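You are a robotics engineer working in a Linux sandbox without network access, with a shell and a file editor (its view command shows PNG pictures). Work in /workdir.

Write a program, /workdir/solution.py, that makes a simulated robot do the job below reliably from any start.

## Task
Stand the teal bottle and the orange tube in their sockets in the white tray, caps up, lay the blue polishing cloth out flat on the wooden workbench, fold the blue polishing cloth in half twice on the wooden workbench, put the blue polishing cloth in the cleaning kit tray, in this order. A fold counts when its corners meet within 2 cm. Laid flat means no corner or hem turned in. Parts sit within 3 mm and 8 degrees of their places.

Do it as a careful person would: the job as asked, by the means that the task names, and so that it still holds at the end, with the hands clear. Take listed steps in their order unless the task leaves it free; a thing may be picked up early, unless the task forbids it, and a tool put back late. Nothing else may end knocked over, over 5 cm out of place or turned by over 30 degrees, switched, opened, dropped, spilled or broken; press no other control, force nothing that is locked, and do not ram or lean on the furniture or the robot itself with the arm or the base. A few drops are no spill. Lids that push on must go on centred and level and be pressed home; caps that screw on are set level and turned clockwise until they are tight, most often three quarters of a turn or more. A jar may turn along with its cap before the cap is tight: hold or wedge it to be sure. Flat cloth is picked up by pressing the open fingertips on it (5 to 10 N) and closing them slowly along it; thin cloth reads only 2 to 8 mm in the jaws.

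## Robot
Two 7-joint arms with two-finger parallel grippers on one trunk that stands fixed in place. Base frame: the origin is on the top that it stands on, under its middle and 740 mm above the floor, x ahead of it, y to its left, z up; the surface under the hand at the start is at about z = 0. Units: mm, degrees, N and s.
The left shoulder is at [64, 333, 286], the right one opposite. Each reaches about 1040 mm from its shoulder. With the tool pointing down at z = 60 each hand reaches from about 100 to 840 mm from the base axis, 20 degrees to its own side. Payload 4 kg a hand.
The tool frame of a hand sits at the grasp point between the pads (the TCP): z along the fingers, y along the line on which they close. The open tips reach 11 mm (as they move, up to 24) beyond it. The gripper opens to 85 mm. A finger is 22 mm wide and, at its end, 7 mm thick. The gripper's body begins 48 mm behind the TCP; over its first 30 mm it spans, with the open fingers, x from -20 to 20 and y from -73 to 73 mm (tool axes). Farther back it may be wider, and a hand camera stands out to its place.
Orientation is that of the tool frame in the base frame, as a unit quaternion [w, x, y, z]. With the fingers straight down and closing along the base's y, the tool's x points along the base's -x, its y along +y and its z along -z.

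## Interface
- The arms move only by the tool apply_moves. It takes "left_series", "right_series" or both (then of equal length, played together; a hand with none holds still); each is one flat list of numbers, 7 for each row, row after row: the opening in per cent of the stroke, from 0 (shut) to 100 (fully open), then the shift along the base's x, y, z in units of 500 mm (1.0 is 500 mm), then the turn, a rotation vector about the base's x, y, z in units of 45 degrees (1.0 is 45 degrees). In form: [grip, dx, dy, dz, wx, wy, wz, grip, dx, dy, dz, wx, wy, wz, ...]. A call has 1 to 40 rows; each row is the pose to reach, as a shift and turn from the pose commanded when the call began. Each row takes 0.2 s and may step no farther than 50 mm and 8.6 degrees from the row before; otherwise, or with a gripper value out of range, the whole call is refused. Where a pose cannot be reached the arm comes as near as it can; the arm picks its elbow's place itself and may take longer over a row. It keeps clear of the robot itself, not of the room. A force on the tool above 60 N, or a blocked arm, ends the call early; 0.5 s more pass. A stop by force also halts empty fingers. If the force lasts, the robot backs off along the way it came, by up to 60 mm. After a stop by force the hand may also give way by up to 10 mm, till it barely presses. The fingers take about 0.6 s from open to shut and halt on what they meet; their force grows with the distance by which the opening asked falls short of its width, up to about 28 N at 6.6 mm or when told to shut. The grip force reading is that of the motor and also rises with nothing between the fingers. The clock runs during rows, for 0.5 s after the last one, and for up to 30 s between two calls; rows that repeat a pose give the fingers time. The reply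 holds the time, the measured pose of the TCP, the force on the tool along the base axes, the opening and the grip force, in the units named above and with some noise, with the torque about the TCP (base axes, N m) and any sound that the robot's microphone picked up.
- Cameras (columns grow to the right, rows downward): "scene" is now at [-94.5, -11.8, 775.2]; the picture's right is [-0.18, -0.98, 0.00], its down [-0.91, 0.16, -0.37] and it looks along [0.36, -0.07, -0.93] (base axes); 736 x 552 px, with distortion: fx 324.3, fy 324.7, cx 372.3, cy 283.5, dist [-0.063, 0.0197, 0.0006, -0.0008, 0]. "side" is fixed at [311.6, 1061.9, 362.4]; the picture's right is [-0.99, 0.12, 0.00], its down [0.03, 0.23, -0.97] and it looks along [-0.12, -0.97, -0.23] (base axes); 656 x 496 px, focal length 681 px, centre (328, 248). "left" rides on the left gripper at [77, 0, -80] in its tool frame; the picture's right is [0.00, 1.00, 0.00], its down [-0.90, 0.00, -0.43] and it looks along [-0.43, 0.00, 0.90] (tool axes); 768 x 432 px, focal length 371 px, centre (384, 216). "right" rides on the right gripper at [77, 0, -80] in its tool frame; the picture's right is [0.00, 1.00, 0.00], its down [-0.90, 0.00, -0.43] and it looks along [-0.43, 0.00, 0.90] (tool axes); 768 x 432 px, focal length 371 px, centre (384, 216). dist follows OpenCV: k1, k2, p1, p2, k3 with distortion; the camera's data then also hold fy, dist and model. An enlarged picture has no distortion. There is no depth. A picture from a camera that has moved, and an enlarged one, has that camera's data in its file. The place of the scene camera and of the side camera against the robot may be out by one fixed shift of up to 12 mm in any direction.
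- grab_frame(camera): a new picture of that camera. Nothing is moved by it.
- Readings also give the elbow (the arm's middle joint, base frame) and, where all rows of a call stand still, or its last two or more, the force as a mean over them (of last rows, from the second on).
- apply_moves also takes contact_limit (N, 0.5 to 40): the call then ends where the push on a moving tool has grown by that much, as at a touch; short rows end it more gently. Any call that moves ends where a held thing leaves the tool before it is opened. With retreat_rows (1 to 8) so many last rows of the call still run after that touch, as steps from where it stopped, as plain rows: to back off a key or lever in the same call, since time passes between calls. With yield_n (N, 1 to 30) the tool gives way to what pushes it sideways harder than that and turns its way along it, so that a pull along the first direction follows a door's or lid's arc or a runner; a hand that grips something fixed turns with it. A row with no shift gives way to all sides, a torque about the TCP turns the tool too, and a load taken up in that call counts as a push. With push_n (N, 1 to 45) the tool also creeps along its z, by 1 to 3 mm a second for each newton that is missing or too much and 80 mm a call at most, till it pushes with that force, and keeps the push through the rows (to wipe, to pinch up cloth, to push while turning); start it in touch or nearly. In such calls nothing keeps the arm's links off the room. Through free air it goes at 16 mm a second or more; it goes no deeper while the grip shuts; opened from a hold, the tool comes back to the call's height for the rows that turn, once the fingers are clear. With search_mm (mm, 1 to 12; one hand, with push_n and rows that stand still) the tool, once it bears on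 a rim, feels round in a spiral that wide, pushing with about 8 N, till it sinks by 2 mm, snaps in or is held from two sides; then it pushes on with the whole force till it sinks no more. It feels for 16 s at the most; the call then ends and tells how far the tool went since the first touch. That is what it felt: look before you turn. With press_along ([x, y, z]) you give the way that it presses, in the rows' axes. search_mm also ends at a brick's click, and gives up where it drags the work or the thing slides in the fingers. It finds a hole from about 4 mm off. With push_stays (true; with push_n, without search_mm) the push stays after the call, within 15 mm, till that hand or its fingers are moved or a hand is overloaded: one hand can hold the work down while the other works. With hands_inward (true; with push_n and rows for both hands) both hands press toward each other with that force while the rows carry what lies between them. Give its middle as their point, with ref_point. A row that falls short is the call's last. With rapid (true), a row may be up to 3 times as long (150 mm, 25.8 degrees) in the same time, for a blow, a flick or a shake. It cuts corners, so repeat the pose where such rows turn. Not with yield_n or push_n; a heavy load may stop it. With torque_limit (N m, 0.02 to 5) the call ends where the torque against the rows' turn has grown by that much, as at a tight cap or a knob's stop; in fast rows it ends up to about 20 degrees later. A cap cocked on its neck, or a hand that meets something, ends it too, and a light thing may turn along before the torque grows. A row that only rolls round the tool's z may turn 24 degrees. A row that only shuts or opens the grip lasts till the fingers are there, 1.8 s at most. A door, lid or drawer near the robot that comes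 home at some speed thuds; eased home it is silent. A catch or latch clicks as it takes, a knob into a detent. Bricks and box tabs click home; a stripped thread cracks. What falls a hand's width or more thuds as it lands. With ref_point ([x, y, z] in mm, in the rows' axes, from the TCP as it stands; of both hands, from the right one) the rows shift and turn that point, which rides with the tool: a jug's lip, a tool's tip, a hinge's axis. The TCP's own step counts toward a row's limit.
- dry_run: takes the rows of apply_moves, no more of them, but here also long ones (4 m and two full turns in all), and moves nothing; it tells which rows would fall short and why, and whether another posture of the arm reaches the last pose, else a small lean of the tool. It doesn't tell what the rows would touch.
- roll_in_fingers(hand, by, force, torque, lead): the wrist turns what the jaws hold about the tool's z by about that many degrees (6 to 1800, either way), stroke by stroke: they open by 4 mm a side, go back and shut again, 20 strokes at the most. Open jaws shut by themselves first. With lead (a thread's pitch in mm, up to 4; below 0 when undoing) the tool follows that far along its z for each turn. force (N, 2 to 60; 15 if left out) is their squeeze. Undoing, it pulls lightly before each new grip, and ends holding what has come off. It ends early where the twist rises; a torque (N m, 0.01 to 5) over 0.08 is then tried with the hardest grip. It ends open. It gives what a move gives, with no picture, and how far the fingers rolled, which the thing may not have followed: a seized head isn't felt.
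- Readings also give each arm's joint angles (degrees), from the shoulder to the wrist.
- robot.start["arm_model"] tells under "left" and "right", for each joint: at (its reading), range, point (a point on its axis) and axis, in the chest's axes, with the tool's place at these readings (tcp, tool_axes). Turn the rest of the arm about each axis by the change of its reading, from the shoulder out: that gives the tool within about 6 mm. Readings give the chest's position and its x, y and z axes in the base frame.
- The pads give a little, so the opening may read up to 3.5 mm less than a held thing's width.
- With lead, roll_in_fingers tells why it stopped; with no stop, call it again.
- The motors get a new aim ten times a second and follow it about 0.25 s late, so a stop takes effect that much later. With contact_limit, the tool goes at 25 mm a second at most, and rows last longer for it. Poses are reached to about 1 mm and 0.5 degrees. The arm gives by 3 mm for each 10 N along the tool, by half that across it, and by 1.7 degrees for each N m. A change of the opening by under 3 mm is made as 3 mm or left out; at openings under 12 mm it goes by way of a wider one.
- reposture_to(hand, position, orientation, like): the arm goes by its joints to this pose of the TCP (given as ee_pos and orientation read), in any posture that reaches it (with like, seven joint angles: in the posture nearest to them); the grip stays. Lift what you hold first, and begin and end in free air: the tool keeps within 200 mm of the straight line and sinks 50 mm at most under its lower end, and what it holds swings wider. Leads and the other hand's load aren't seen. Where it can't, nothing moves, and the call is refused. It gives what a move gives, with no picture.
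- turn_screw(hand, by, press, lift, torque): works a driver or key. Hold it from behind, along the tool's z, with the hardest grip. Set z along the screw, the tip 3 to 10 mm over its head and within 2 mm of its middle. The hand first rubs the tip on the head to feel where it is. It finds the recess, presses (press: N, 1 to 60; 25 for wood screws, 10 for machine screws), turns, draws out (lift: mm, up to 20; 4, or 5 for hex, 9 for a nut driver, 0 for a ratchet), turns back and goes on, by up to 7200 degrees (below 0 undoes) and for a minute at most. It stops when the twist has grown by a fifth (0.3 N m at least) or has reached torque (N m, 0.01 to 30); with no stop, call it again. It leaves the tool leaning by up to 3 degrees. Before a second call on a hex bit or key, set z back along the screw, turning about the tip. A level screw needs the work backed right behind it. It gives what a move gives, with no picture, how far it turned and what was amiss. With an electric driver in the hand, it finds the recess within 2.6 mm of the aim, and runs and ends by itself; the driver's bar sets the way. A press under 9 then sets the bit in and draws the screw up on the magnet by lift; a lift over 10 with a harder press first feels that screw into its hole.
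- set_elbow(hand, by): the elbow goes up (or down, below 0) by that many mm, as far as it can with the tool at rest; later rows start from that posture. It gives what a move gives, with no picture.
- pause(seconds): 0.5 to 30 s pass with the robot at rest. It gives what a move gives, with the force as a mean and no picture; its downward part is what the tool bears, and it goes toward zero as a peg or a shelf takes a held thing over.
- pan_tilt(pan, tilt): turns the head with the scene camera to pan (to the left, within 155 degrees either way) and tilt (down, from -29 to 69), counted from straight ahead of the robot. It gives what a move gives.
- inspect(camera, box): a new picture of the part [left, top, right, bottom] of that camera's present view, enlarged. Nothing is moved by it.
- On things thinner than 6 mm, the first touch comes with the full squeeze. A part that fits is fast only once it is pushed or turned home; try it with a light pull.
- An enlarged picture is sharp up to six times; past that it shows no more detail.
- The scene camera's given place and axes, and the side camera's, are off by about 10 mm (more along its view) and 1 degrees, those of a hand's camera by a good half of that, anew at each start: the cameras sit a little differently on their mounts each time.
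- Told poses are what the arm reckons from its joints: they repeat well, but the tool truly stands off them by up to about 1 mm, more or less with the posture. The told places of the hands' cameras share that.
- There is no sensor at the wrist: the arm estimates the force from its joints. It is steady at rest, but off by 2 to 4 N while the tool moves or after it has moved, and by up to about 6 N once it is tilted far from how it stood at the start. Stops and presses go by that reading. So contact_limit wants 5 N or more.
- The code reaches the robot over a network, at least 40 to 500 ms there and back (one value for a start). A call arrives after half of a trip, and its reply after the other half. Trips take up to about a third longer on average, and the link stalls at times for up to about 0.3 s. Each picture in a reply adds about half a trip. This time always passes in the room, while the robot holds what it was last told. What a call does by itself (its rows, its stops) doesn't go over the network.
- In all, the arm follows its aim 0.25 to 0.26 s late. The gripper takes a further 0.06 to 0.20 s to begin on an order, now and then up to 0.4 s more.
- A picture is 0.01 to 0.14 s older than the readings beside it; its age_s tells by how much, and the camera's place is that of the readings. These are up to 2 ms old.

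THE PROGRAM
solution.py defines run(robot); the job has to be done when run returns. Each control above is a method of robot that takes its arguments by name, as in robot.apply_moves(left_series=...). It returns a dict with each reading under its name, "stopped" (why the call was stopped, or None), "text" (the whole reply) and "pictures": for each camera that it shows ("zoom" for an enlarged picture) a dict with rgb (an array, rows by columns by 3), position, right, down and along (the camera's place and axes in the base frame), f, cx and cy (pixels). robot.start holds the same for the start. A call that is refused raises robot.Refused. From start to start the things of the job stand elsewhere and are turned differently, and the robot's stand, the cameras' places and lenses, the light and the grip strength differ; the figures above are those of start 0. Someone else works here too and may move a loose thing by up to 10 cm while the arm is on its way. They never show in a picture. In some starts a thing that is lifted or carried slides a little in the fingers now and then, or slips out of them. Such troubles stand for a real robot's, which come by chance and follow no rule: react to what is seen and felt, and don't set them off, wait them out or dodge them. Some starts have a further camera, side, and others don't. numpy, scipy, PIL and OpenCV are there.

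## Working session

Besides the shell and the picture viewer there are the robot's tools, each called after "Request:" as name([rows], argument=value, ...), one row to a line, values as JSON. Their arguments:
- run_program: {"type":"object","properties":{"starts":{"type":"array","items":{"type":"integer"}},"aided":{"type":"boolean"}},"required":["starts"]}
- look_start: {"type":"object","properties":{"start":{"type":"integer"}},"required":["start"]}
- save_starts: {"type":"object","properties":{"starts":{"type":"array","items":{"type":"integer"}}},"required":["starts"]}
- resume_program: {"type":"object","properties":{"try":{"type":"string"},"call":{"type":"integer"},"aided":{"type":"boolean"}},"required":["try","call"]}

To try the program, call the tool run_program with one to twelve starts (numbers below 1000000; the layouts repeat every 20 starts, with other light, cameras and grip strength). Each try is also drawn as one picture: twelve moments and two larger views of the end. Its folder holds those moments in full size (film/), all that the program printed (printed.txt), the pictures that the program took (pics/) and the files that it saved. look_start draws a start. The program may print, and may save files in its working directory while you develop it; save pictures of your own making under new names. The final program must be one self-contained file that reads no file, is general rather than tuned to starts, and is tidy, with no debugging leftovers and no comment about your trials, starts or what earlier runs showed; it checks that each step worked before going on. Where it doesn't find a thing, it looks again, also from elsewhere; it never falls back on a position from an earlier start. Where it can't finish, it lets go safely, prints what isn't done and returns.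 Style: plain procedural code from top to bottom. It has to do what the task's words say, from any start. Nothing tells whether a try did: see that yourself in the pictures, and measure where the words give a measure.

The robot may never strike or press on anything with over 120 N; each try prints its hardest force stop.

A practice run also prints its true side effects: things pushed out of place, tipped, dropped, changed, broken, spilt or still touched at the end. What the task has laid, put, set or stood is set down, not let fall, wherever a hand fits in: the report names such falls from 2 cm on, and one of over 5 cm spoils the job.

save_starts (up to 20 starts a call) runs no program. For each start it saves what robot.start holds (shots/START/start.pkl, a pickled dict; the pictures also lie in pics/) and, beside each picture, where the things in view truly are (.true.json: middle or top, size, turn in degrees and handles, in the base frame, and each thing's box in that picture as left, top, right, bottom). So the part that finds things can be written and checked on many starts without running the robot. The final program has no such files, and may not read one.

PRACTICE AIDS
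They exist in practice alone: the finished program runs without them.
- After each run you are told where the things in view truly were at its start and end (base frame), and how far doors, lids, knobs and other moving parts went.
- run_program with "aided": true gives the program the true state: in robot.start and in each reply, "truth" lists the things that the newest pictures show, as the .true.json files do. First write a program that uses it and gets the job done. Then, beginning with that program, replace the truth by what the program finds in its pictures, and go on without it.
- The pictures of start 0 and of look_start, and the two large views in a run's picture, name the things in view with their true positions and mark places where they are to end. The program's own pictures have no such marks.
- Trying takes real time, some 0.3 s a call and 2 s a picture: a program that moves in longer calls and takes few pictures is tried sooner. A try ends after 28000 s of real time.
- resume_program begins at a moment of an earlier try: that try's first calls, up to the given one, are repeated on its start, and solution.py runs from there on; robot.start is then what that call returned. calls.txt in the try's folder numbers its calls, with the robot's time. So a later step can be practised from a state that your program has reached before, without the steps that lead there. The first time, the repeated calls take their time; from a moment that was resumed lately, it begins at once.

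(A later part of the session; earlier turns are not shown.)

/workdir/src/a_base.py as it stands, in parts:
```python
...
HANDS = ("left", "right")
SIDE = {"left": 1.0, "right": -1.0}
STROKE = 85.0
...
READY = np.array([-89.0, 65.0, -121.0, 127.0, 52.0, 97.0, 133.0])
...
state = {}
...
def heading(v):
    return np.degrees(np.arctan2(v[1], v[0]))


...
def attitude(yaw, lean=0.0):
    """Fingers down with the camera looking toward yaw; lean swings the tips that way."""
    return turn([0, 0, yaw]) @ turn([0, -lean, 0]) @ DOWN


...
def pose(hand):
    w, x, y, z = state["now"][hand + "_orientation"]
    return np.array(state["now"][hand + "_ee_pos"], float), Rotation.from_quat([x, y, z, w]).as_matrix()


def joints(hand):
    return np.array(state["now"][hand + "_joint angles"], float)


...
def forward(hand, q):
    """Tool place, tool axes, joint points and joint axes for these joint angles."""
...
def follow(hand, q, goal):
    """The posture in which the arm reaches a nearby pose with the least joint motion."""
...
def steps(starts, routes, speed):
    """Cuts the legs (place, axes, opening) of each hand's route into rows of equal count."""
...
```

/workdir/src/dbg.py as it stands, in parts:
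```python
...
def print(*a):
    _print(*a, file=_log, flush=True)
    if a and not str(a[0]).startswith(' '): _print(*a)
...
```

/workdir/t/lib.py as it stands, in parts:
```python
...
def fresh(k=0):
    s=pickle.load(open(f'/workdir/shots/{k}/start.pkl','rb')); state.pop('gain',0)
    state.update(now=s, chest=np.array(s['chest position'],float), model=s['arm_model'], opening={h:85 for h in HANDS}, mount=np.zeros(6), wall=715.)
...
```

```bash
cd /workdir && cat src/e_job.py src/dbg.py t/r1.py mk.sh; cat t/lib.py
```

```text
# ----------------------------------------------------------------- the job

def lies_in_tray():
    """Whether the cloth lies, still folded, within the tray's large compartment."""
    outline = see_cloth(view_from(at(compartment(), 0), -90, -25, 300), 8)
    if outline is None:
        return False
    along = state["tray"]["axis"]
    reach = np.abs((outline - compartment()) @ np.array([along, [-along[1], along[0]]]).T).max()
    print('reach %d' % reach) #DBG
    return reach < 102 and shape_of(outline) == "quarters"


def clear_of_tray(outline):
    """How far the outline keeps from the tray."""
    tray = state["tray"]
    local = (outline - tray["middle"]) @ np.array([tray["axis"], toward(heading(tray["axis"]) + 90)]).T
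    return (np.abs(local) - [tray["length"] / 2, tray["width"] / 2]).max(1).min()


def do_cloth():
    """Takes the cloth on from shape to shape; from the start again where a step has not given its shape."""
    shapes = ["crumpled", "flat", "half", "quarters"]
    actions = [spread, fold_once, fold_again, put_away]
    place, stage = np.array([380.0, work_middle()]), 0
    for _ in range(V['rounds']):
        outline = overview(place)
        if clear_of_tray(outline) < 10:
            break
        seen = shapes.index(shape_of(outline))
        if stage or _: dbg_report(shapes[stage + 1] if stage < 3 else 'again', False) #DBG
        stage = seen if seen <= stage + 1 else 0
        try:
            place = actions[stage](outline)
        except Trouble as trouble:
            print(f"Working on the cloth ({shapes[stage]}): {trouble}")
            withdraw()
            place = rectangle(outline)[0]
        if stage == 3 and lies_in_tray():
            return
    raise Trouble("the cloth is not lying folded in the tray")


def begin(robot):
    start = robot.start
    state.update(robot=robot, now=start, model=start["arm_model"], chest=np.array(start["chest position"], float),
                 opening=dict.fromkeys(HANDS, STROKE), mount=np.zeros(6), wall=715.0, parts={})
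    as_view(start["pictures"]["right"])




_print = print
_log = open('log.txt', 'w')
def print(*a):
    _print(*a, file=_log, flush=True)
    if a and not str(a[0]).startswith(' '): _print(*a)
np.set_printoptions(legacy='1.25', suppress=True)


def trace(reply, hands, goals={}):
    for h, g in goals.items():
        e = np.linalg.norm(pose(h)[0] - g[0]); a = np.linalg.norm(turn_between(pose(h)[1], g[1]))
        if (e > 12 or a > 4) and not reply['stopped']: print('  SHORT', h, round(e), round(a), np.round(joints(h)), reply['text'].splitlines()[-1][:200])
    print('  t%.0f' % reply['time'], *['%s p%s g%.1f F%s el%d' % (h[0], np.round(reply[h+'_ee_pos']).astype(int), reply[h+'_finger_gap'], np.round(reply[h+'_contact_force']).astype(int), reply[h+'_elbow'][2]) for h in hands], reply['stopped'] or '', *[k for k in reply if 'leant' in k or 'sound' in k or 'heard' in k or 'short' in k])


def I(v): return ' '.join('%d' % x for x in np.round(np.ravel(v)))


def dbg_report(name, fresh=True):
    if 'true' not in state or (name in V.get('skip', ())): return
    if fresh and name not in ('in tray', 'smoothed'): look()
    C = state['true']; D = C[:, None] - C[None]
    if name == 'flat': print(name, I(C), 'sides', I([np.linalg.norm(C[i] - C[i - 1]) for i in range(4)]), 'open', state['open'], 'top', state['top'])
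    elif name == 'half': print(name, 'L', I(C[3] - C[0]), 'R', I(C[2] - C[1]), 'at', I(C[0, :2]), I(C[1, :2]))
    else: print(name, 'x', I(C[:, 0] - C[1, 0]), 'y', I(C[:, 1] - C[1, 1]), 'z', I(C[:, 2]), '= %d / %d' % (np.linalg.norm(D[..., :2], axis=-1).max(), np.linalg.norm(D, axis=-1).max()), 't%d' % state['now']['time'])

STARTS = {(447.1, 277.9): 0, (452.4, 453.1): 1, (459.5, 485.6): 2, (375.7, 451.9): 3, (452.2, 422.3): 4, (450.1, 402.2): 5, (458.1, 466.6): 6, (453.3, 301.3): 7, (455.9, 416.0): 8, (451.4, 491.3): 9, (455.4, 495.7): 10, (449.1, 452.9): 11, (374.7, 456.7): 12, (375.4, 511.6): 13, (373.0, 452.8): 14, (457.7, 450.5): 15, (375.9, 459.7): 16, (361.8, 403.1): 17, (454.5, 472.7): 18, (370.9, 459.3): 19}


def which():
    s = state['robot'].start
    return min(STARTS.items(), key=lambda kv: abs(kv[0][0] - s['right_ee_pos'][0]) + abs(kv[0][1] - s['left_ee_pos'][0]))[1]


_call = call
def call(name, **arguments):
    reply = _call(name, **arguments)
    if name == 'grab_frame':
        for c in reply.get('truth', []):
            if c['name'] == 'blue polishing cloth':
                state.update(true=np.array(c['own_corners'], float), open=c['lies_open'], top=c['top_z'])
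                print('  TRUTH', np.round(c['own_corners']).astype(int).tolist(), 'open', c['lies_open'], 'top', c['top_z'])
            elif 'mist' in c['name'] or 'swab' in c['name']:
                print('  PART', c['name'][:6], c.get('centre'), c.get('yaw'), c.get('tilt'))
    return reply


ORDER = [0, 1, 2, 4, 5, 6, 7, 8, 9, 10, 3, 17]
V = dict(twist={'left': -28, 'right': 6}, slant=30, tilt=0, side=18, short=4, depth=45, grip='S', D=54, zend=18, smooth=True, rounds=5, skip=('opened',))


def run(robot):
    begin(robot)
    i = ORDER.index(which())
    V.update(twist={'left': (-28, 0)[i % 2], 'right': 6}, tilt=(0, -25)[i // 2 % 2], grip='SKS'[i % 3], D=(54, 58, 60)[i % 3])
    print('V', V['twist']['left'], V['tilt'], V['grip'], V['D'])
    try:
        lower_elbows()
        survey_tray()
        do_cloth()
    except Trouble as e:
        print('TROUBLE', e)
#!/bin/bash
cd /workdir; cat src/[a-z]_*.py src/dbg.py "$1" > solution.py; python3 -c "import ast;ast.parse(open('solution.py').read())"
import pickle, glob, json, time, numpy as np, cv2
exec(''.join(open(f).read() for f in sorted(glob.glob('/workdir/src/[a-z]_*.py'))))
np.set_printoptions(precision=2, suppress=True, linewidth=160)
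def trace(*a): pass
def dbg_report(*a): pass
def fresh(k=0):
    s=pickle.load(open(f'/workdir/shots/{k}/start.pkl','rb')); state.pop('gain',0)
    state.update(now=s, chest=np.array(s['chest position'],float), model=s['arm_model'], opening={h:85 for h in HANDS}, mount=np.zeros(6), wall=715.)
def load(path):
    j=json.load(open(path.replace('.png','.json'))); j['rgb']=cv2.imread(path)[...,::-1].copy()
    return as_view(j)
def run_dir(d):
    """sets gain and mount of a run; gives its right pictures"""
    fresh(0); F=sorted(glob.glob(d+'/pics/*_right.png')); load(F[0])
    try:
        for l in open(d+'/log.txt'):
            if l.startswith('  mount'): state['mount']=np.array(l.split('[')[1].split(']')[0].split(),float)
    except FileNotFoundError: pass
    return F
def show(ims, cols=3, out='/workdir/v/a.png'):
    ims=[(np.clip(i,0,1)*255).astype(np.uint8)[...,::-1] if i.dtype!=np.uint8 else i[...,::-1] for i in ims]
    h=max(i.shape[0] for i in ims); w=max(i.shape[1] for i in ims)
    ims=[np.pad(i,((0,h-i.shape[0]),(0,w-i.shape[1]),(0,0))) for i in ims]
    while len(ims)%cols: ims.append(ims[0]*0)
    cv2.imwrite(out,np.vstack([np.hstack(ims[i:i+cols]) for i in range(0,len(ims),cols)]))
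```

```bash
cd /workdir; cat t/fake6.py; ls runs | tail -5; ls runs/034*
```

```text
import sys,os,glob,json,cv2; sys.path.insert(0,'/workdir/t')
from fake import *
k=int(sys.argv[1]); off=np.array({3:(0,50),17:(-50,-50)}.get(k,(0,0)),float); st=G['state']
f=Fake(k,[[[296,162,13],[351,89,1],[385,-76,1],[431,176,1]]]*2)
def poly(P):
    P=np.array(P,float); return np.vstack([np.linspace(P[i],P[(i+1)%len(P)],int(np.linalg.norm(P[i]-P[(i+1)%len(P)])),endpoint=False) for i in range(len(P))])
def sq(x0,x1,y0,y1): return poly([[x1,y1],[x0,y1],[x0,y0],[x1,y0]])
def survey():
    st['tray']=dict(middle=off+[340,-385],axis=np.array([0,1.]),length=272,width=212); st['sockets']={'teal':np.r_[off+[299.5,-487],27.5],'orange':np.r_[off+[389.3,-487],27.5]}
    G['view_from'](np.r_[off+[345,-487],0],-115,-5,240)
G['survey_tray']=survey; G['unmoved']=lambda *a:True
def wall(v): st['wall']=738+off[0]
G['see_wall']=wall
crumple=poly(np.array([[431,176],[385,154],[300,170],[290,120],[340,-20],[385,-76],[440,-28],[470,90]])+off)
stage=[0]
for i,n in enumerate(('spread','fold_once','fold_again','put_away')):
    def wrapd(fn=G[n],i=i,n=n):
        def g(o):
            t=f.t; r=fn(o); stage[0]=i+1; st.update(crease=r[0]-60 if i==1 else st.get('crease',0)); print('==',n,round(f.t-t)); return r
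        return g
    G[n]=wrapd()
def see(v,z=2):
    y=G['work_middle'](); x=st.get('crease',350)
    return [crumple,sq(280,570,y-140,y+150),sq(x-5,x+122,y-140,y+150),sq(x-5,x+128,y-145,y),sq(270,410,-425,-285)+off][stage[0]]
G['see_cloth']=see
_be=G['best_elbow']
def be(h,q,poses):
    r=_be(h,q,poses)
    if len(sys.argv)>2 and (r[0] or len(r[1])<len(poses)):
        for g in poses:
            q=G['follow'](h,q,g)
            if G['room'](h,q)<0: print('     binds',h,np.round(q),np.round(G['forward'](h,q)[2][[3,5]]).tolist()); break
    return r
G['best_elbow']=be
if len(sys.argv)>2: G['print']=print
G['run'](f)
print('END',round(f.t),f.worst,'elbows',open('log.txt').read().count('elbow'),'troubles',open('log.txt').read().count('Working'))
034_start27
034_start28
034_start29
034_start30
034_start37
runs/034_start20:
calls.txt
film
film.png
log.txt
pics
printed.txt
solution.py

runs/034_start21:
film
film.png
log.txt
pics
printed.txt
solution.py

runs/034_start22:
calls.txt
film
film.png
log.txt
pics
printed.txt
solution.py

runs/034_start23:
film
film.png
log.txt
pics
printed.txt
solution.py

runs/034_start24:
calls.txt
film
film.png
log.txt
pics
printed.txt
solution.py

runs/034_start25:
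calls.txt
film
film.png
log.txt
pics
printed.txt
solution.py

runs/034_start26:
film
film.png
log.txt
pics
printed.txt
solution.py

runs/034_start27:
calls.txt
film
film.png
log.txt
pics
printed.txt
solution.py

runs/034_start28:
calls.txt
film
film.png
log.txt
pics
printed.txt
solution.py

runs/034_start29:
calls.txt
film
film.png
log.txt
pics
printed.txt
solution.py

runs/034_start30:
calls.txt
film
film.png
log.txt
pics
printed.txt
solution.py

runs/034_start37:
film
film.png
log.txt
pics
printed.txt
solution.py
```

```bash
cd /workdir && cat > /tmp/p.py <<'E'
exec(open('/workdir/t/lib.py').read())
import os
for k in sorted(map(int,os.listdir('/workdir/shots'))):
    fresh(k); s=state['now']
    print(k, 'L',np.round(s['left_ee_pos']).astype(int), np.round(joints('left')).astype(int), np.round(s['left_elbow']).astype(int),'yaw',round(heading(pose('left')[1][:,1])-90), 'R',np.round(s['right_ee_pos']).astype(int), np.round(joints('right')).astype(int), np.round(s['right_elbow']).astype(int))
print(state['model']['left'])
E
python3 /tmp/p.py; cat runs/034_start24/log.txt runs/034_start24/calls.txt; head -12 runs/034_start20/log.txt; cat t/fake.py
```

```text
0 L [278 253 334] [ 55 -13  27 112   6  80 151] [ 11 410 696] yaw 0 R [ 447 -109  218] [  9  27 -31  93  15  64 137] [ 244 -308  664]
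1 L [453 300 218] [-42  36 -72 102  36  70 139] [232 497 632] yaw 0 R [452 -80 218] [ 16  28 -24  90  12  65 137] [ 249 -281  659]
2 L [486 396 219] [  28   28   55   98  -25   67 -146] [242 242 655] yaw 0 R [460 -27 218] [ 27  31 -17  82   9  68 135] [ 257 -237  646]
3 L [452 522 218] [   3   26   43   97  -19   65 -135] [246 327 663] yaw 0 R [376   4 218] [ 45  25  -2  91   1  64 133] [ 190 -207  667]
4 L [422 342 256] [  41   14   54  106  -12   66 -163] [144 267 693] yaw 0 R [452 -83 218] [ 16  28 -24  90  12  65 137] [ 248 -282  659]
5 L [402 365 286] [-129  -42  -74  102  -41   92 -121] [234 100 593] yaw 0 R [450 -95 241] [ 11  26 -29  89  13  68 137] [ 240 -300  665]
6 L [467 392 253] [-54  35 -72  95  34  76 155] [190 525 635] yaw 0 R [458 -43 218] [ 24  30 -18  84  10  67 136] [ 254 -248  650]
7 L [301 226 336] [ -5  -6 -24 106  -3  79 161] [ 10 332 704] yaw 0 R [453 -77 218] [ 16  28 -25  89  12  66 136] [ 252 -280  657]
8 L [416 350 242] [-57  43 -93 105  44  81 134] [202 574 598] yaw 0 R [456 -60 218] [ 21  29 -20  87  10  66 137] [ 250 -261  655]
9 L [491 390 218] [  28   29   54   97  -25   67 -147] [245 240 653] yaw 0 R [451 -86 218] [ 15  28 -26  90  13  65 137] [ 248 -287  660]
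10 L [496 384 218] [  29   29   55   97  -26   68 -148] [248 235 650] yaw 0 R [455 -65 218] [ 19  29 -23  88  12  66 136] [ 253 -270  655]
11 L [453 301 218] [-39  31 -64 102  30  66 146] [217 468 651] yaw 0 R [ 449 -100  218] [ 11  27 -29  92  14  64 137] [ 246 -299  662]
12 L [457 295 218] [-36  29 -60 101  28  65 147] [218 454 656] yaw 0 R [375 -37 278] [ 39  18  -5  90   2  72 136] [ 166 -251  685]
13 L [512 480 262] [-56  44 -75  81  43  86 163] [213 577 590] yaw 0 R [375 -22 262] [ 41  20  -4  90   2  70 134] [ 174 -238  680]
14 L [453 300 218] [-44  46 -86 102  47  79 128] [264 546 584] yaw 0 R [373 -43 260] [ 38  19  -6  93   2  68 136] [ 169 -253  685]
15 L [450 304 218] [-45  46 -86 102  47  78 129] [260 548 585] yaw 0 R [458 -47 218] [ 24  30 -18  85  10  67 137] [ 252 -250  652]
16 L [460 289 218] [-39  34 -69 101  34  69 140] [237 483 636] yaw 0 R [376 -17 270] [ 43  20  -2  88   1  71 135] [ 170 -234  680]
17 L [403 221 218] [-12  17 -37 108  12  59 150] [173 361 690] yaw 0 R [ 362 -102  218] [ 20  17 -21 106   7  59 136] [ 172 -294  690]
18 L [473 412 219] [  20   24   45  100  -18   64 -150] [226 276 669] yaw 0 R [454 -70 218] [ 18  29 -23  88  12  66 136] [ 252 -274  656]
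19 L [459 291 257] [-42  52 -97  96  51  92 123] [293 557 553] yaw 0 R [371 -63 255] [ 30  17 -13  96   4  67 135] [ 170 -271  688]
24 L [486 384 218] [  40   39   78   99  -39   75 -134] [273 168 611] yaw 0 R [452 -86 218] [ 17  27 -22  90  11  65 138] [ 244 -281  661]
27 L [494 387 218] [  38   39   77   97  -40   76 -134] [280 170 607] yaw 0 R [448 -99 218] [ 12  27 -27  92  13  64 137] [ 244 -296  663]
41 L [427 336 260] [-52  26 -73 102  27  72 152] [164 480 665] yaw 0 R [453 -80 218] [ 17  28 -24  89  12  65 137] [ 249 -280  659]
42 L [496 367 219] [  30   28   52   97  -24   67 -152] [239 235 655] yaw 0 R [459 -24 239] [ 30  30 -13  80   7  71 137] [ 246 -231  650]
43 L [409 358 276] [-56  18 -65 102  17  71 166] [123 438 688] yaw 0 R [460  -1 218] [ 36  32  -5  79   3  69 138] [ 245 -200  641]
45 L [455 297 218] [-44  46 -86 102  47  79 128] [268 544 583] yaw 0 R [450 -94 257] [ 40  22  13  88  -5  70 154] [ 188 -230  674]
46 L [294 235 338] [ 78 -13  44 109  10  81 144] [ 48 423 696] yaw 0 R [452 -84 275] [ -8  52 -91  82  52  96 104] [ 383 -389  549]
48 L [502 375 218] [  29   30   53   96  -25   68 -150] [249 234 649] yaw 0 R [452 -83 218] [ 16  28 -24  90  12  65 137] [ 248 -283  659]
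49 L [460 427 297] [115 -48  80  92  47  95 146] [201 604 573] yaw 0 R [369 -74 285] [ 28  15 -14  94   4  72 137] [ 157 -284  693]
50 L [273 259 321] [ 83 -21  44 115  14  80 137] [ 49 474 681] yaw 0 R [450 -93 218] [ 13  27 -27  91  13  65 137] [ 247 -292  661]
51 L [474 410 254] [  36   31   72   96  -30   76 -138] [246 210 644] yaw 0 R [452 -85 218] [ 16  28 -24  90  12  65 137] [ 247 -284  660]
52 L [469 348 218] [  40   28   63  102  -27   67 -149] [219 206 655] yaw 0 R [455 -67 219] [ 19  29 -22  88  12  66 136] [ 251 -270  656]
53 L [509 474 265] [  21   35   67   85  -32   81 -133] [294 250 626] yaw 0 R [374 -32 259] [ 39  20  -6  92   2  69 135] [ 174 -245  682]
54 L [437 323 248] [-46  26 -66 102  25  69 153] [177 463 668] yaw 0 R [ 449 -101  250] [ 18  23 -18  89   7  69 143] [ 219 -284  673]
55 L [503 405 218] [  24   30   52   95  -25   68 -146] [258 249 648] yaw 0 R [459 -24 218] [ 28  32 -16  82   9  68 135] [ 256 -234  646]
56 L [437 381 276] [-59  31 -78  97  31  78 155] [161 517 649] yaw 0 R [459 -24 243] [ 29  30 -13  79   7  72 137] [ 245 -232  651]
57 L [444 314 269] [128 -48  80 101  47  90 127] [257 568 572] yaw 0 R [ 360 -108  218] [ 18  16 -23 106   8  59 136] [ 172 -300  690]
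58 L [497 397 218] [  13   24   32   96  -14   64 -158] [234 296 668] yaw 0 R [458 -41 218] [ 25  30 -18  84  10  67 136] [ 254 -247  650]
59 L [304 221 297] [ 69  -7  41 114   5  72 150] [ 49 377 704] yaw 0 R [372 -63 283] [ 32  16 -11  93   3  72 136] [ 160 -274  691]
77 L [537 323 262] [-38  50 -84  81  50  91 138] [305 536 559] yaw 0 R [363 -99 261] [ 36  13  -1 101   0  66 143] [ 138 -280  696]
{'at': [-38.08, 50.4, -84.49, 81.16, 50.01, 91.22, 138.27], 'range': [[-175.0, 175.0], [-126.0, 126.0], [-175.0, 175.0], [2.0, 145.0], [-175.0, 175.0], [-117.0, 117.0], [-175.0, 175.0]], 'point': [[60.0, 330.0, -128.3], [56.7, 334.2, 0.0], [180.4, 439.2, 134.1], [305.1, 536.2, 273.1], [458.1, 394.9, 283.2], [537.2, 324.4, 285.9], [537.3, 323.7, 118.4]], 'axis': [[0.0, 0.0, -1.0], [-0.6167, 0.7872, 0.0], [0.6065, 0.4752, 0.6374], [0.4403, 0.4669, -0.7669], [0.7474, -0.6639, 0.0249], [0.6641, 0.7476, -0.0016], [0.0016, -0.0036, -1.0]], 'slides': [False, False, False, False, False, False, False], 'tcp': [537.6, 323.2, -23.6], 'tool_axes': [[-1.0, -0.002, -0.0016], [-0.002, 1.0, -0.0036], [0.0016, -0.0036, -1.0]]}
V -28 0 S 60
  t4 l p[230 520 200] g85.1 F[-1  0 -2] el693 r p[ 229 -520  200] g85.1 F[-1  3  2] el706 
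TROUBLE the robot refused a move: it found no way there; nothing moved
1 3.5 s apply_moves
V -28 -25 S 54
  t3 l p[230 520 200] g85.2 F[ 0 -1  0] el707 r p[ 229 -520  200] g85.2 F[1 0 1] el707 
  t7 l p[152 437 153] g85.2 F[1 2 0] el643 
  t12 l p[261 480 202] g85.2 F[0 0 0] el469 
  t16 r p[ 154 -436  152] g85.2 F[1 0 0] el642 
  t20 r p[ 261 -479  201] g85.2 F[ 2 -1  0] el467 
  t22 r p[ 328 -420  245] g85.2 F[ 0 -2 -1] el521 
  PART teal m [478.0, -210.0, 16.0] -84.0 90
  PART orange [330.0, -205.0, 9.0] 0.0 89
  TRUTH [[296, 162, 13], [351, 89, 1], [385, -76, 1], [431, 176, 1]] open 0.36 top 52.0
  t24 r p[ 376 -395  128] g85.2 F[-2 -1 -1] el444 
  PART teal m [478.0, -210.0, 16.0] -84.0 90
"""kinematics-only stand-in robot: checks postures of solution.py offline"""
import sys,pickle,numpy as np
from scipy.spatial.transform import Rotation
import os
_src=open('/workdir/solution.py').read()
for _a,_b in eval(os.environ.get('SUBS','[]')): assert _a in _src,_a; _src=_src.replace(_a,_b)
G={}; exec(_src,G)
class Fake:
    class Refused(Exception): pass
    def __init__(s,k,truths):
        s.start=pickle.load(open(f'/workdir/shots/{k}/start.pkl','rb')); s.now=dict(s.start); s.truths=truths; s.t=0
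    def setq(s,h,q):
        p,r,P,A=G['forward'](h,q); x,y,z,w=Rotation.from_matrix(r).as_quat()
        s.now.update({h+'_joint angles':q,h+'_ee_pos':p,h+'_orientation':[w,x,y,z],h+'_elbow':P[3]})
    def rep(s,dt): s.t+=dt; s.now['time']=s.t; s.now['stopped']=None; s.now['text']=''; return dict(s.now)
    def apply_moves(s,**kw):
        for h in G['HANDS']:
            if h+'_series' in kw:
                rows=np.array(kw[h+'_series']).reshape(-1,7); p,r=G['pose'](h); q=G['joints'](h)
                last=np.zeros(7)
                for x in rows:
                    assert np.linalg.norm(x[1:4]-last[1:4])*500<=50 and np.linalg.norm(G['turn_between'](G['turn'](last[4:]*45),G['turn'](x[4:]*45)))<=8.6,'step'
                    last=x; q=G['follow'](h,q,(p+x[1:4]*500,G['turn'](x[4:]*45)@r))
                    if s.t>20: s.worst=min(getattr(s,'worst',(99,)),(round(G['room'](h,q),1),h,round(s.t)))
                s.setq(h,q); s.now[h+'_finger_gap']=max(2.3,rows[-1,0]*.85)
        return s.rep(len(rows)*.2+.8)
    def set_elbow(s,hand,by): s.setq(hand,G['swung'](hand,G['joints'](hand),by)); return s.rep(2)
    def reposture_to(s,hand,like,**k): s.setq(hand,np.array(like)); return s.rep(4)
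    def pause(s,seconds): return s.rep(seconds)
    def grab_frame(s,camera):
        c=s.truths[0] if camera!='scene' or len(s.truths)==1 else s.truths.pop(0)
        return {'pictures':{camera:s.start['pictures'][camera]},'truth':[{'name':'blue polishing cloth','own_corners':c,'lies_open':0,'top_z':0}]}
if __name__=='__main__':
    G['run'](Fake(int(sys.argv[1]) if len(sys.argv)>1 else 0,[[[296,162,13],[351,89,1],[385,-76,1],[431,176,1]],[[260,170,0],[260,-130,0],[560,-130,0],[560,170,0]],[[490,170,0],[490,-130,0],[490,-130,0],[490,170,0]]]))
```

```bash
cd /workdir && cat > /tmp/p.py <<'E'
exec(open('/workdir/t/lib.py').read())
import os
def dev(hand,q0,q1):
    P=np.array([forward(hand,q0+s*(q1-q0))[0] for s in np.linspace(0,1,21)])
    E=np.array([forward(hand,q0+s*(q1-q0))[2][3] for s in np.linspace(0,1,21)])
    L=P[0]+np.linspace(0,1,50)[:,None]*(P[-1]-P[0])
    return 'off %d sink %d end %s rmin %d ex %d'%(np.linalg.norm(P[:,None]-L[None],axis=-1).min(1).max(), min(P[0,2],P[-1,2])-P[:,2].min(), np.round(P[-1]).astype(int), np.linalg.norm(P[:,:2]-[64,333*SIDE[hand]],axis=1).min(), E[E[:,2]>560,0].max() if (E[:,2]>560).any() else 0)
UPRIGHT=np.array([-95,12,-55,125,10,55,133.])
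for k in sorted(map(int,os.listdir('/workdir/shots'))):
    fresh(k)
    starts={h:pose(h) for h in HANDS}
    for hand in HANDS[:1] if k not in (0,46) else HANDS:
        def end(route):
            q=joints(hand)
            for row in steps(starts,{hand:route},200.)[hand]: q=follow(hand,q,row)
            return q
        opts=[end([(np.array([230.0, SIDE[hand] * 520, 200.0]), attitude(SIDE[hand] * yaw), STROKE)]) for yaw in (0,40,80)]
        q=min(opts,key=lambda q:abs(q[6]))
        print(k,hand[0],np.round(q).astype(int),dev(hand,q,(q+READY)/2),'|',dev(hand,q,UPRIGHT))
print(dev('left',UPRIGHT,READY))
E
python3 /tmp/p.py
```

```text
0 l [ 32  -2  81 129   3  51 147] off 6 sink 0 end [147 464 161] rmin 154 ex 249 | off 18 sink 6 end [229 502 185] rmin 234 ex 90
0 r [-43   1   6 128   0  51 149] off 11 sink 0 end [ 166 -429  158] rmin 140 ex 145 | off 7 sink 2 end [ 229 -502  185] rmin 235 ex 72
1 l [-119   12  -79  126   15   53  131] off 4 sink 3 end [216 456 200] rmin 195 ex 11 | off 0 sink 0 end [229 502 185] rmin 236 ex 44
2 l [  21    0   71  129    1   51 -130] off 3 sink 0 end [144 454 157] rmin 144 ex 241 | off 17 sink 7 end [229 502 185] rmin 233 ex 91
3 l [   2    0   52  129    0   51 -130] off 5 sink 0 end [147 443 153] rmin 138 ex 217 | off 15 sink 6 end [229 502 185] rmin 233 ex 86
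4 l [  24   -1   74  129    1   51 -131] off 4 sink 0 end [144 456 157] rmin 146 ex 244 | off 17 sink 7 end [229 502 185] rmin 234 ex 91
5 l [-157  -27  -81  126  -30   62  -87] off 40 sink 0 end [152 397 242] rmin 108 ex 237 | off 33 sink 0 end [229 502 185] rmin 227 ex 237
6 l [-115    8  -72  126   10   52  137] off 7 sink 3 end [209 448 196] rmin 185 ex 27 | off 0 sink 0 end [229 502 185] rmin 236 ex 44
7 l [-38   1  11 128   0  51 149] off 10 sink 0 end [164 430 156] rmin 138 ex 153 | off 8 sink 3 end [229 502 185] rmin 235 ex 73
8 l [-117   34  -98  126   37   65  100] off 1 sink 0 end [238 486 202] rmin 232 ex -25 | off 12 sink 5 end [229 502 185] rmin 225 ex 44
9 l [  21    0   71  129    1   51 -130] off 3 sink 0 end [144 454 156] rmin 144 ex 240 | off 17 sink 7 end [229 502 185] rmin 233 ex 91
10 l [  22    0   72  129    1   51 -130] off 3 sink 0 end [144 454 156] rmin 145 ex 242 | off 17 sink 7 end [229 502 185] rmin 233 ex 91
11 l [-99   4 -52 126   4  51 144] off 10 sink 2 end [197 436 185] rmin 168 ex 48 | off 0 sink 0 end [229 502 185] rmin 236 ex 48
12 l [-90   3 -43 126   3  51 145] off 10 sink 2 end [192 433 179] rmin 162 ex 53 | off 0 sink 0 end [229 502 185] rmin 236 ex 53
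13 l [-120   16  -84  126   19   54  125] off 3 sink 1 end [221 463 201] rmin 204 ex -4 | off 1 sink 0 end [229 502 185] rmin 236 ex 45
14 l [-117   34  -98  126   38   65   99] off 1 sink 0 end [239 487 202] rmin 232 ex -25 | off 12 sink 5 end [229 502 185] rmin 224 ex 44
15 l [-117   34  -98  126   38   65   99] off 1 sink 0 end [238 486 202] rmin 232 ex -25 | off 12 sink 5 end [229 502 185] rmin 225 ex 44
16 l [-114    8  -70  126   10   52  138] off 7 sink 3 end [209 447 196] rmin 184 ex 30 | off 0 sink 0 end [229 502 185] rmin 236 ex 44
17 l [-53   1  -4 127   0  51 148] off 11 sink 1 end [172 428 161] rmin 143 ex 126 | off 6 sink 1 end [229 502 185] rmin 236 ex 68
18 l [   8    0   58  129    0   51 -130] off 4 sink 0 end [146 446 154] rmin 139 ex 225 | off 15 sink 7 end [229 502 185] rmin 233 ex 88
19 l [-111   48 -107  126   47   78   83] off 0 sink 0 end [244 496 201] rmin 243 ex -55 | off 30 sink 8 end [229 502 185] rmin 206 ex 44
24 l [  37   14  101  129  -17   55 -106] off 19 sink 1 end [105 424 161] rmin 99 ex 297 | off 36 sink 27 end [229 502 185] rmin 217 ex 164
27 l [  37   14  101  129  -17   55 -106] off 19 sink 1 end [104 424 161] rmin 99 ex 297 | off 37 sink 27 end [229 502 185] rmin 217 ex 165
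41 l [-109    6  -63  126    7   52  141] off 8 sink 3 end [204 442 192] rmin 177 ex 39 | off 0 sink 0 end [229 502 185] rmin 236 ex 44
42 l [  19    0   69  129    0   51 -130] off 3 sink 0 end [144 453 156] rmin 144 ex 238 | off 17 sink 7 end [229 502 185] rmin 233 ex 90
43 l [-91   3 -44 126   3  51 145] off 10 sink 2 end [193 433 180] rmin 163 ex 52 | off 0 sink 0 end [229 502 185] rmin 236 ex 52
45 l [-117   34  -99  126   38   65   99] off 1 sink 0 end [239 487 202] rmin 232 ex -25 | off 12 sink 5 end [229 502 185] rmin 224 ex 44
46 l [ 51 -23  82 129  27  57 114] off 42 sink 0 end [204 514 212] rmin 228 ex 199 | off 53 sink 0 end [229 502 185] rmin 235 ex 68
46 r [-106   58 -114  126   50   88   73] off 0 sink 0 end [ 246 -499  201] rmin 246 ex 0 | off 45 sink 9 end [ 229 -502  185] rmin 191 ex 44
48 l [  21   -1   70  129    1   51 -131] off 3 sink 0 end [144 454 156] rmin 145 ex 240 | off 17 sink 7 end [229 502 185] rmin 234 ex 91
49 l [ 60 -39  74 129  40  69  93] off 44 sink 0 end [236 526 272] rmin 250 ex 147 | off 91 sink 0 end [229 502 185] rmin 234 ex 62
50 l [ 54 -28  79 129  32  61 108] off 42 sink 0 end [215 520 229] rmin 240 ex 184 | off 64 sink 0 end [229 502 185] rmin 236 ex 65
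51 l [  43    5   99  129   -6   52 -120] off 8 sink 0 end [126 450 160] rmin 132 ex 279 | off 24 sink 15 end [229 502 185] rmin 230 ex 118
52 l [  35   -2   84  129    2   51 -132] off 6 sink 0 end [146 464 161] rmin 154 ex 251 | off 18 sink 7 end [229 502 185] rmin 234 ex 91
53 l [  43    5   98  129   -6   52 -121] off 7 sink 0 end [127 451 160] rmin 134 ex 277 | off 23 sink 14 end [229 502 185] rmin 230 ex 116
54 l [-96   4 -49 126   4  51 144] off 10 sink 2 end [196 435 183] rmin 166 ex 49 | off 0 sink 0 end [229 502 185] rmin 235 ex 49
55 l [  19    0   68  129    0   51 -130] off 3 sink 0 end [144 452 156] rmin 143 ex 238 | off 17 sink 7 end [229 502 185] rmin 233 ex 90
56 l [-118   11  -78  126   14   52  132] off 5 sink 3 end [215 454 199] rmin 193 ex 15 | off 0 sink 0 end [229 502 185] rmin 236 ex 44
57 l [ 63 -46  70 129  44  75  86] off 47 sink 0 end [243 525 300] rmin 250 ex 125 | off 107 sink 0 end [229 502 185] rmin 233 ex 60
58 l [  -4    0   45  129    0   51 -130] off 6 sink 0 end [149 440 153] rmin 137 ex 208 | off 13 sink 6 end [229 502 185] rmin 233 ex 84
59 l [ 47 -13  86 129  17  53 129] off 27 sink 0 end [179 497 185] rmin 199 ex 227 | off 30 sink 1 end [229 502 185] rmin 236 ex 74
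77 l [-117   36 -100  126   39   67   97] off 1 sink 0 end [240 488 202] rmin 234 ex -27 | off 14 sink 5 end [229 502 185] rmin 222 ex 44
off 67 sink 8 end [261 480 202] rmin 174 ex 44
```

```bash
cd /workdir && for k in 20 22 25 28 29 30; do echo == $k; cat runs/034_start$k/printed.txt | grep -v '^corners' | head -24; done
```

```text
== 20
V -28 -25 S 54
shape [131. 136. 322. 180.] 47 wall 742
shape [288. 291. 286. 289.] 11 wall 744
flat 298 196 1 289 -94 7 574 -112 1 574 172 2 sides 277 290 286 284 open 0.97 top 15.0
shape [310. 145. 291. 135.] 18 wall 742
half L 7 -18 0 R 0 -15 0 at 463 194 475 -99
apart 102
held [10.8, 5.2]
nipped x -14 0 0 -3 y 254 0 -14 253 z 1 1 1 11 = 268 / 268 t110
laid x -40 0 2 -1 y 82 0 -16 9 z 4 1 1 25 = 106 / 106 t114
shape [154. 146. 152. 146.] 7 wall 742
quarters x -18 0 0 4 y -14 0 -21 -23 z 17 1 1 9 = 23 / 27 t133
held [5.2]
nipped x -35 0 -11 -10 y -14 0 -6 -7 z 27 0 4 10 = 37 / 46 t146
in tray x 9 0 20 33 y -212 0 -205 -203 z 24 1 5 7 = 212 / 213 t159
smoothed x 14 0 18 36 y -217 0 -206 -206 z 16 1 5 7 = 217 / 217 t175
reach 153
TROUBLE the cloth is not lying folded in the tray
== 22
V 0 -25 K 58
shape [132. 136. 322. 180.] 46 wall 746
shape [290. 294. 287. 289.] 18 wall 746
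flat 276 189 2 283 -101 6 568 -95 1 556 167 1 sides 281 290 285 262 open 0.96 top 14.0
shape [300. 131. 294. 132.] 9 wall 746
half L -4 -18 1 R -1 -5 0 at 477 186 475 -108
apart 90
held [10.5, 5.6]
nipped x -1 0 -1 -6 y 258 0 -5 258 z 0 1 1 15 = 263 / 263 t102
laid x -2 0 0 -8 y 36 0 -4 14 z 9 1 1 24 = 40 / 40 t106
shape [152. 136. 147. 133.] 4 wall 746
quarters x -10 0 0 -5 y -5 0 -7 -1 z 13 1 1 12 = 11 / 16 t126
held [5.9]
nipped x -12 0 -2 -8 y -3 0 -7 -1 z 14 1 1 14 = 12 / 17 t141
in tray x 39 0 6 31 y 28 0 24 19 z 18 5 5 21 = 48 / 49 t160
reach 97
shape [144. 165. 161. 132.] 15 wall 746
== 25
V 0 0 S 54
shape [131. 141. 323. 176.] 42 wall 744
shape [289. 292. 285. 288.] 15 wall 746
flat 275 191 1 282 -98 6 565 -104 10 554 169 1 sides 280 289 283 273 open 0.97 top 14.0
shape [299. 130. 290. 141.] 8 wall 744
half L -4 -16 1 R -2 -10 6 at 477 187 475 -106
apart 89
held [10.4, 5.2]
nipped x 0 0 -1 -7 y 254 0 -9 255 z 1 1 7 18 = 264 / 264 t125
laid x -2 0 -1 -4 y 26 0 -10 11 z 16 1 6 26 = 36 / 37 t130
shape [147. 150. 147. 128.] 4 wall 744
quarters x 0 0 3 -4 y -6 0 -10 -13 z 19 1 2 17 = 13 / 21 t150
held [5.2]
nipped x -20 0 -5 -7 y -18 0 -7 -15 z 40 2 2 26 = 26 / 46 t163
in tray x 11 0 6 5 y -34 0 -26 -30 z 19 5 5 17 = 35 / 38 t176
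smoothed x 12 0 8 6 y -35 0 -27 -35 z 17 5 5 12 = 37 / 38 t191
reach 101
shape [150. 154. 147. 127.] 5 wall 744
== 28
V 0 0 S 60
shape [131. 138. 321. 178.] 44 wall 746
shape [290. 290. 284. 288.] 13 wall 744
flat 274 190 2 281 -97 6 566 -96 1 554 170 1 sides 281 287 285 266 open 0.98 top 12.0
shape [300. 130. 290. 134.] 10 wall 744
half L -3 -16 1 R 0 -9 0 at 476 191 475 -101
apart 90
held [6.2, 5.1]
nipped x -2 0 0 -12 y 248 0 -9 248 z 1 1 1 16 = 257 / 257 t113
laid x -7 0 1 -12 y 19 0 -8 6 z 15 1 1 24 = 28 / 31 t117
shape [149. 133. 140. 134.] 5 wall 744
quarters x -6 0 0 -7 y -12 0 -13 -11 z 17 1 1 10 = 13 / 20 t136
held [3.9]
nipped x -10 0 -5 -8 y -13 0 -4 -10 z 30 0 1 13 = 16 / 34 t144
in tray x 5 0 5 4 y -17 0 -11 -16 z 23 5 5 14 = 17 / 25 t156
smoothed x 4 0 -1 3 y -22 0 -14 -21 z 14 5 5 10 = 22 / 24 t169
reach 83
shape [155. 134. 145. 130.] 6 wall 744
== 29
V -28 0 S 54
shape [131. 138. 323. 180.] 45 wall 742
shape [289. 291. 288. 287.] 16 wall 742
flat 291 191 1 287 -98 7 573 -109 1 568 172 1 sides 278 289 286 281 open 0.97 top 13.0
shape [299. 133. 291. 131.] 8 wall 742
half L -5 -10 1 R 0 -5 0 at 476 186 475 -106
apart 92
held [6.4, 5.3]
nipped x 0 0 -1 -11 y 252 0 -5 252 z 3 1 1 9 = 257 / 257 t122
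laid x -1 0 0 -11 y 25 0 -7 20 z 16 1 1 20 = 32 / 35 t127
shape [161. 153. 141. 126.] 5 wall 742
quarters x -2 0 1 -7 y -2 0 -12 -5 z 14 1 1 12 = 12 / 16 t147
held [3.5]
nipped x 8 0 -7 -3 y 5 0 -6 -6 z 32 1 1 40 = 18 / 39 t157
in tray x 15 0 24 14 y -7 0 -24 -20 z 27 5 5 22 = 33 / 33 t170
smoothed x 18 0 24 13 y -13 0 -26 -19 z 21 5 5 17 = 35 / 35 t185
reach 84
shape [154. 156. 147. 124.] 7 wall 742
== 30
V 0 0 K 58
shape [131. 139. 323. 178.] 43 wall 740
shape [292. 292. 283. 286.] 15 wall 740
flat 278 182 3 287 -105 6 570 -106 1 557 166 1 sides 279 287 283 272 open 0.96 top 13.0
shape [283. 152. 311. 136.] 23 wall 742
half L 22 -25 0 R 1 -15 0 at 467 192 475 -100
apart 112
held [2.0, 3.1]
nipped x -28 0 3 8 y 290 0 -16 246 z 1 1 1 1 = 307 / 307 t107
laid x -74 0 7 -13 y 86 0 -16 18 z 14 1 1 13 = 130 / 130 t111
shape [157. 157. 143. 164.] 10 wall 742
quarters x -34 0 10 -4 y -33 0 -19 -18 z 4 1 1 20 = 47 / 47 t130
held [2.7]
nipped x -36 0 10 -5 y -31 0 -19 -18 z 4 1 1 20 = 47 / 47 t146
in tray x -67 0 -76 -76 y 103 0 87 104 z 14 9 5 20 = 128 / 129 t165
reach 80
shape [148. 144.  99. 117.] 19 wall 742
TROUBLE the cloth is not lying folded in the tray
```

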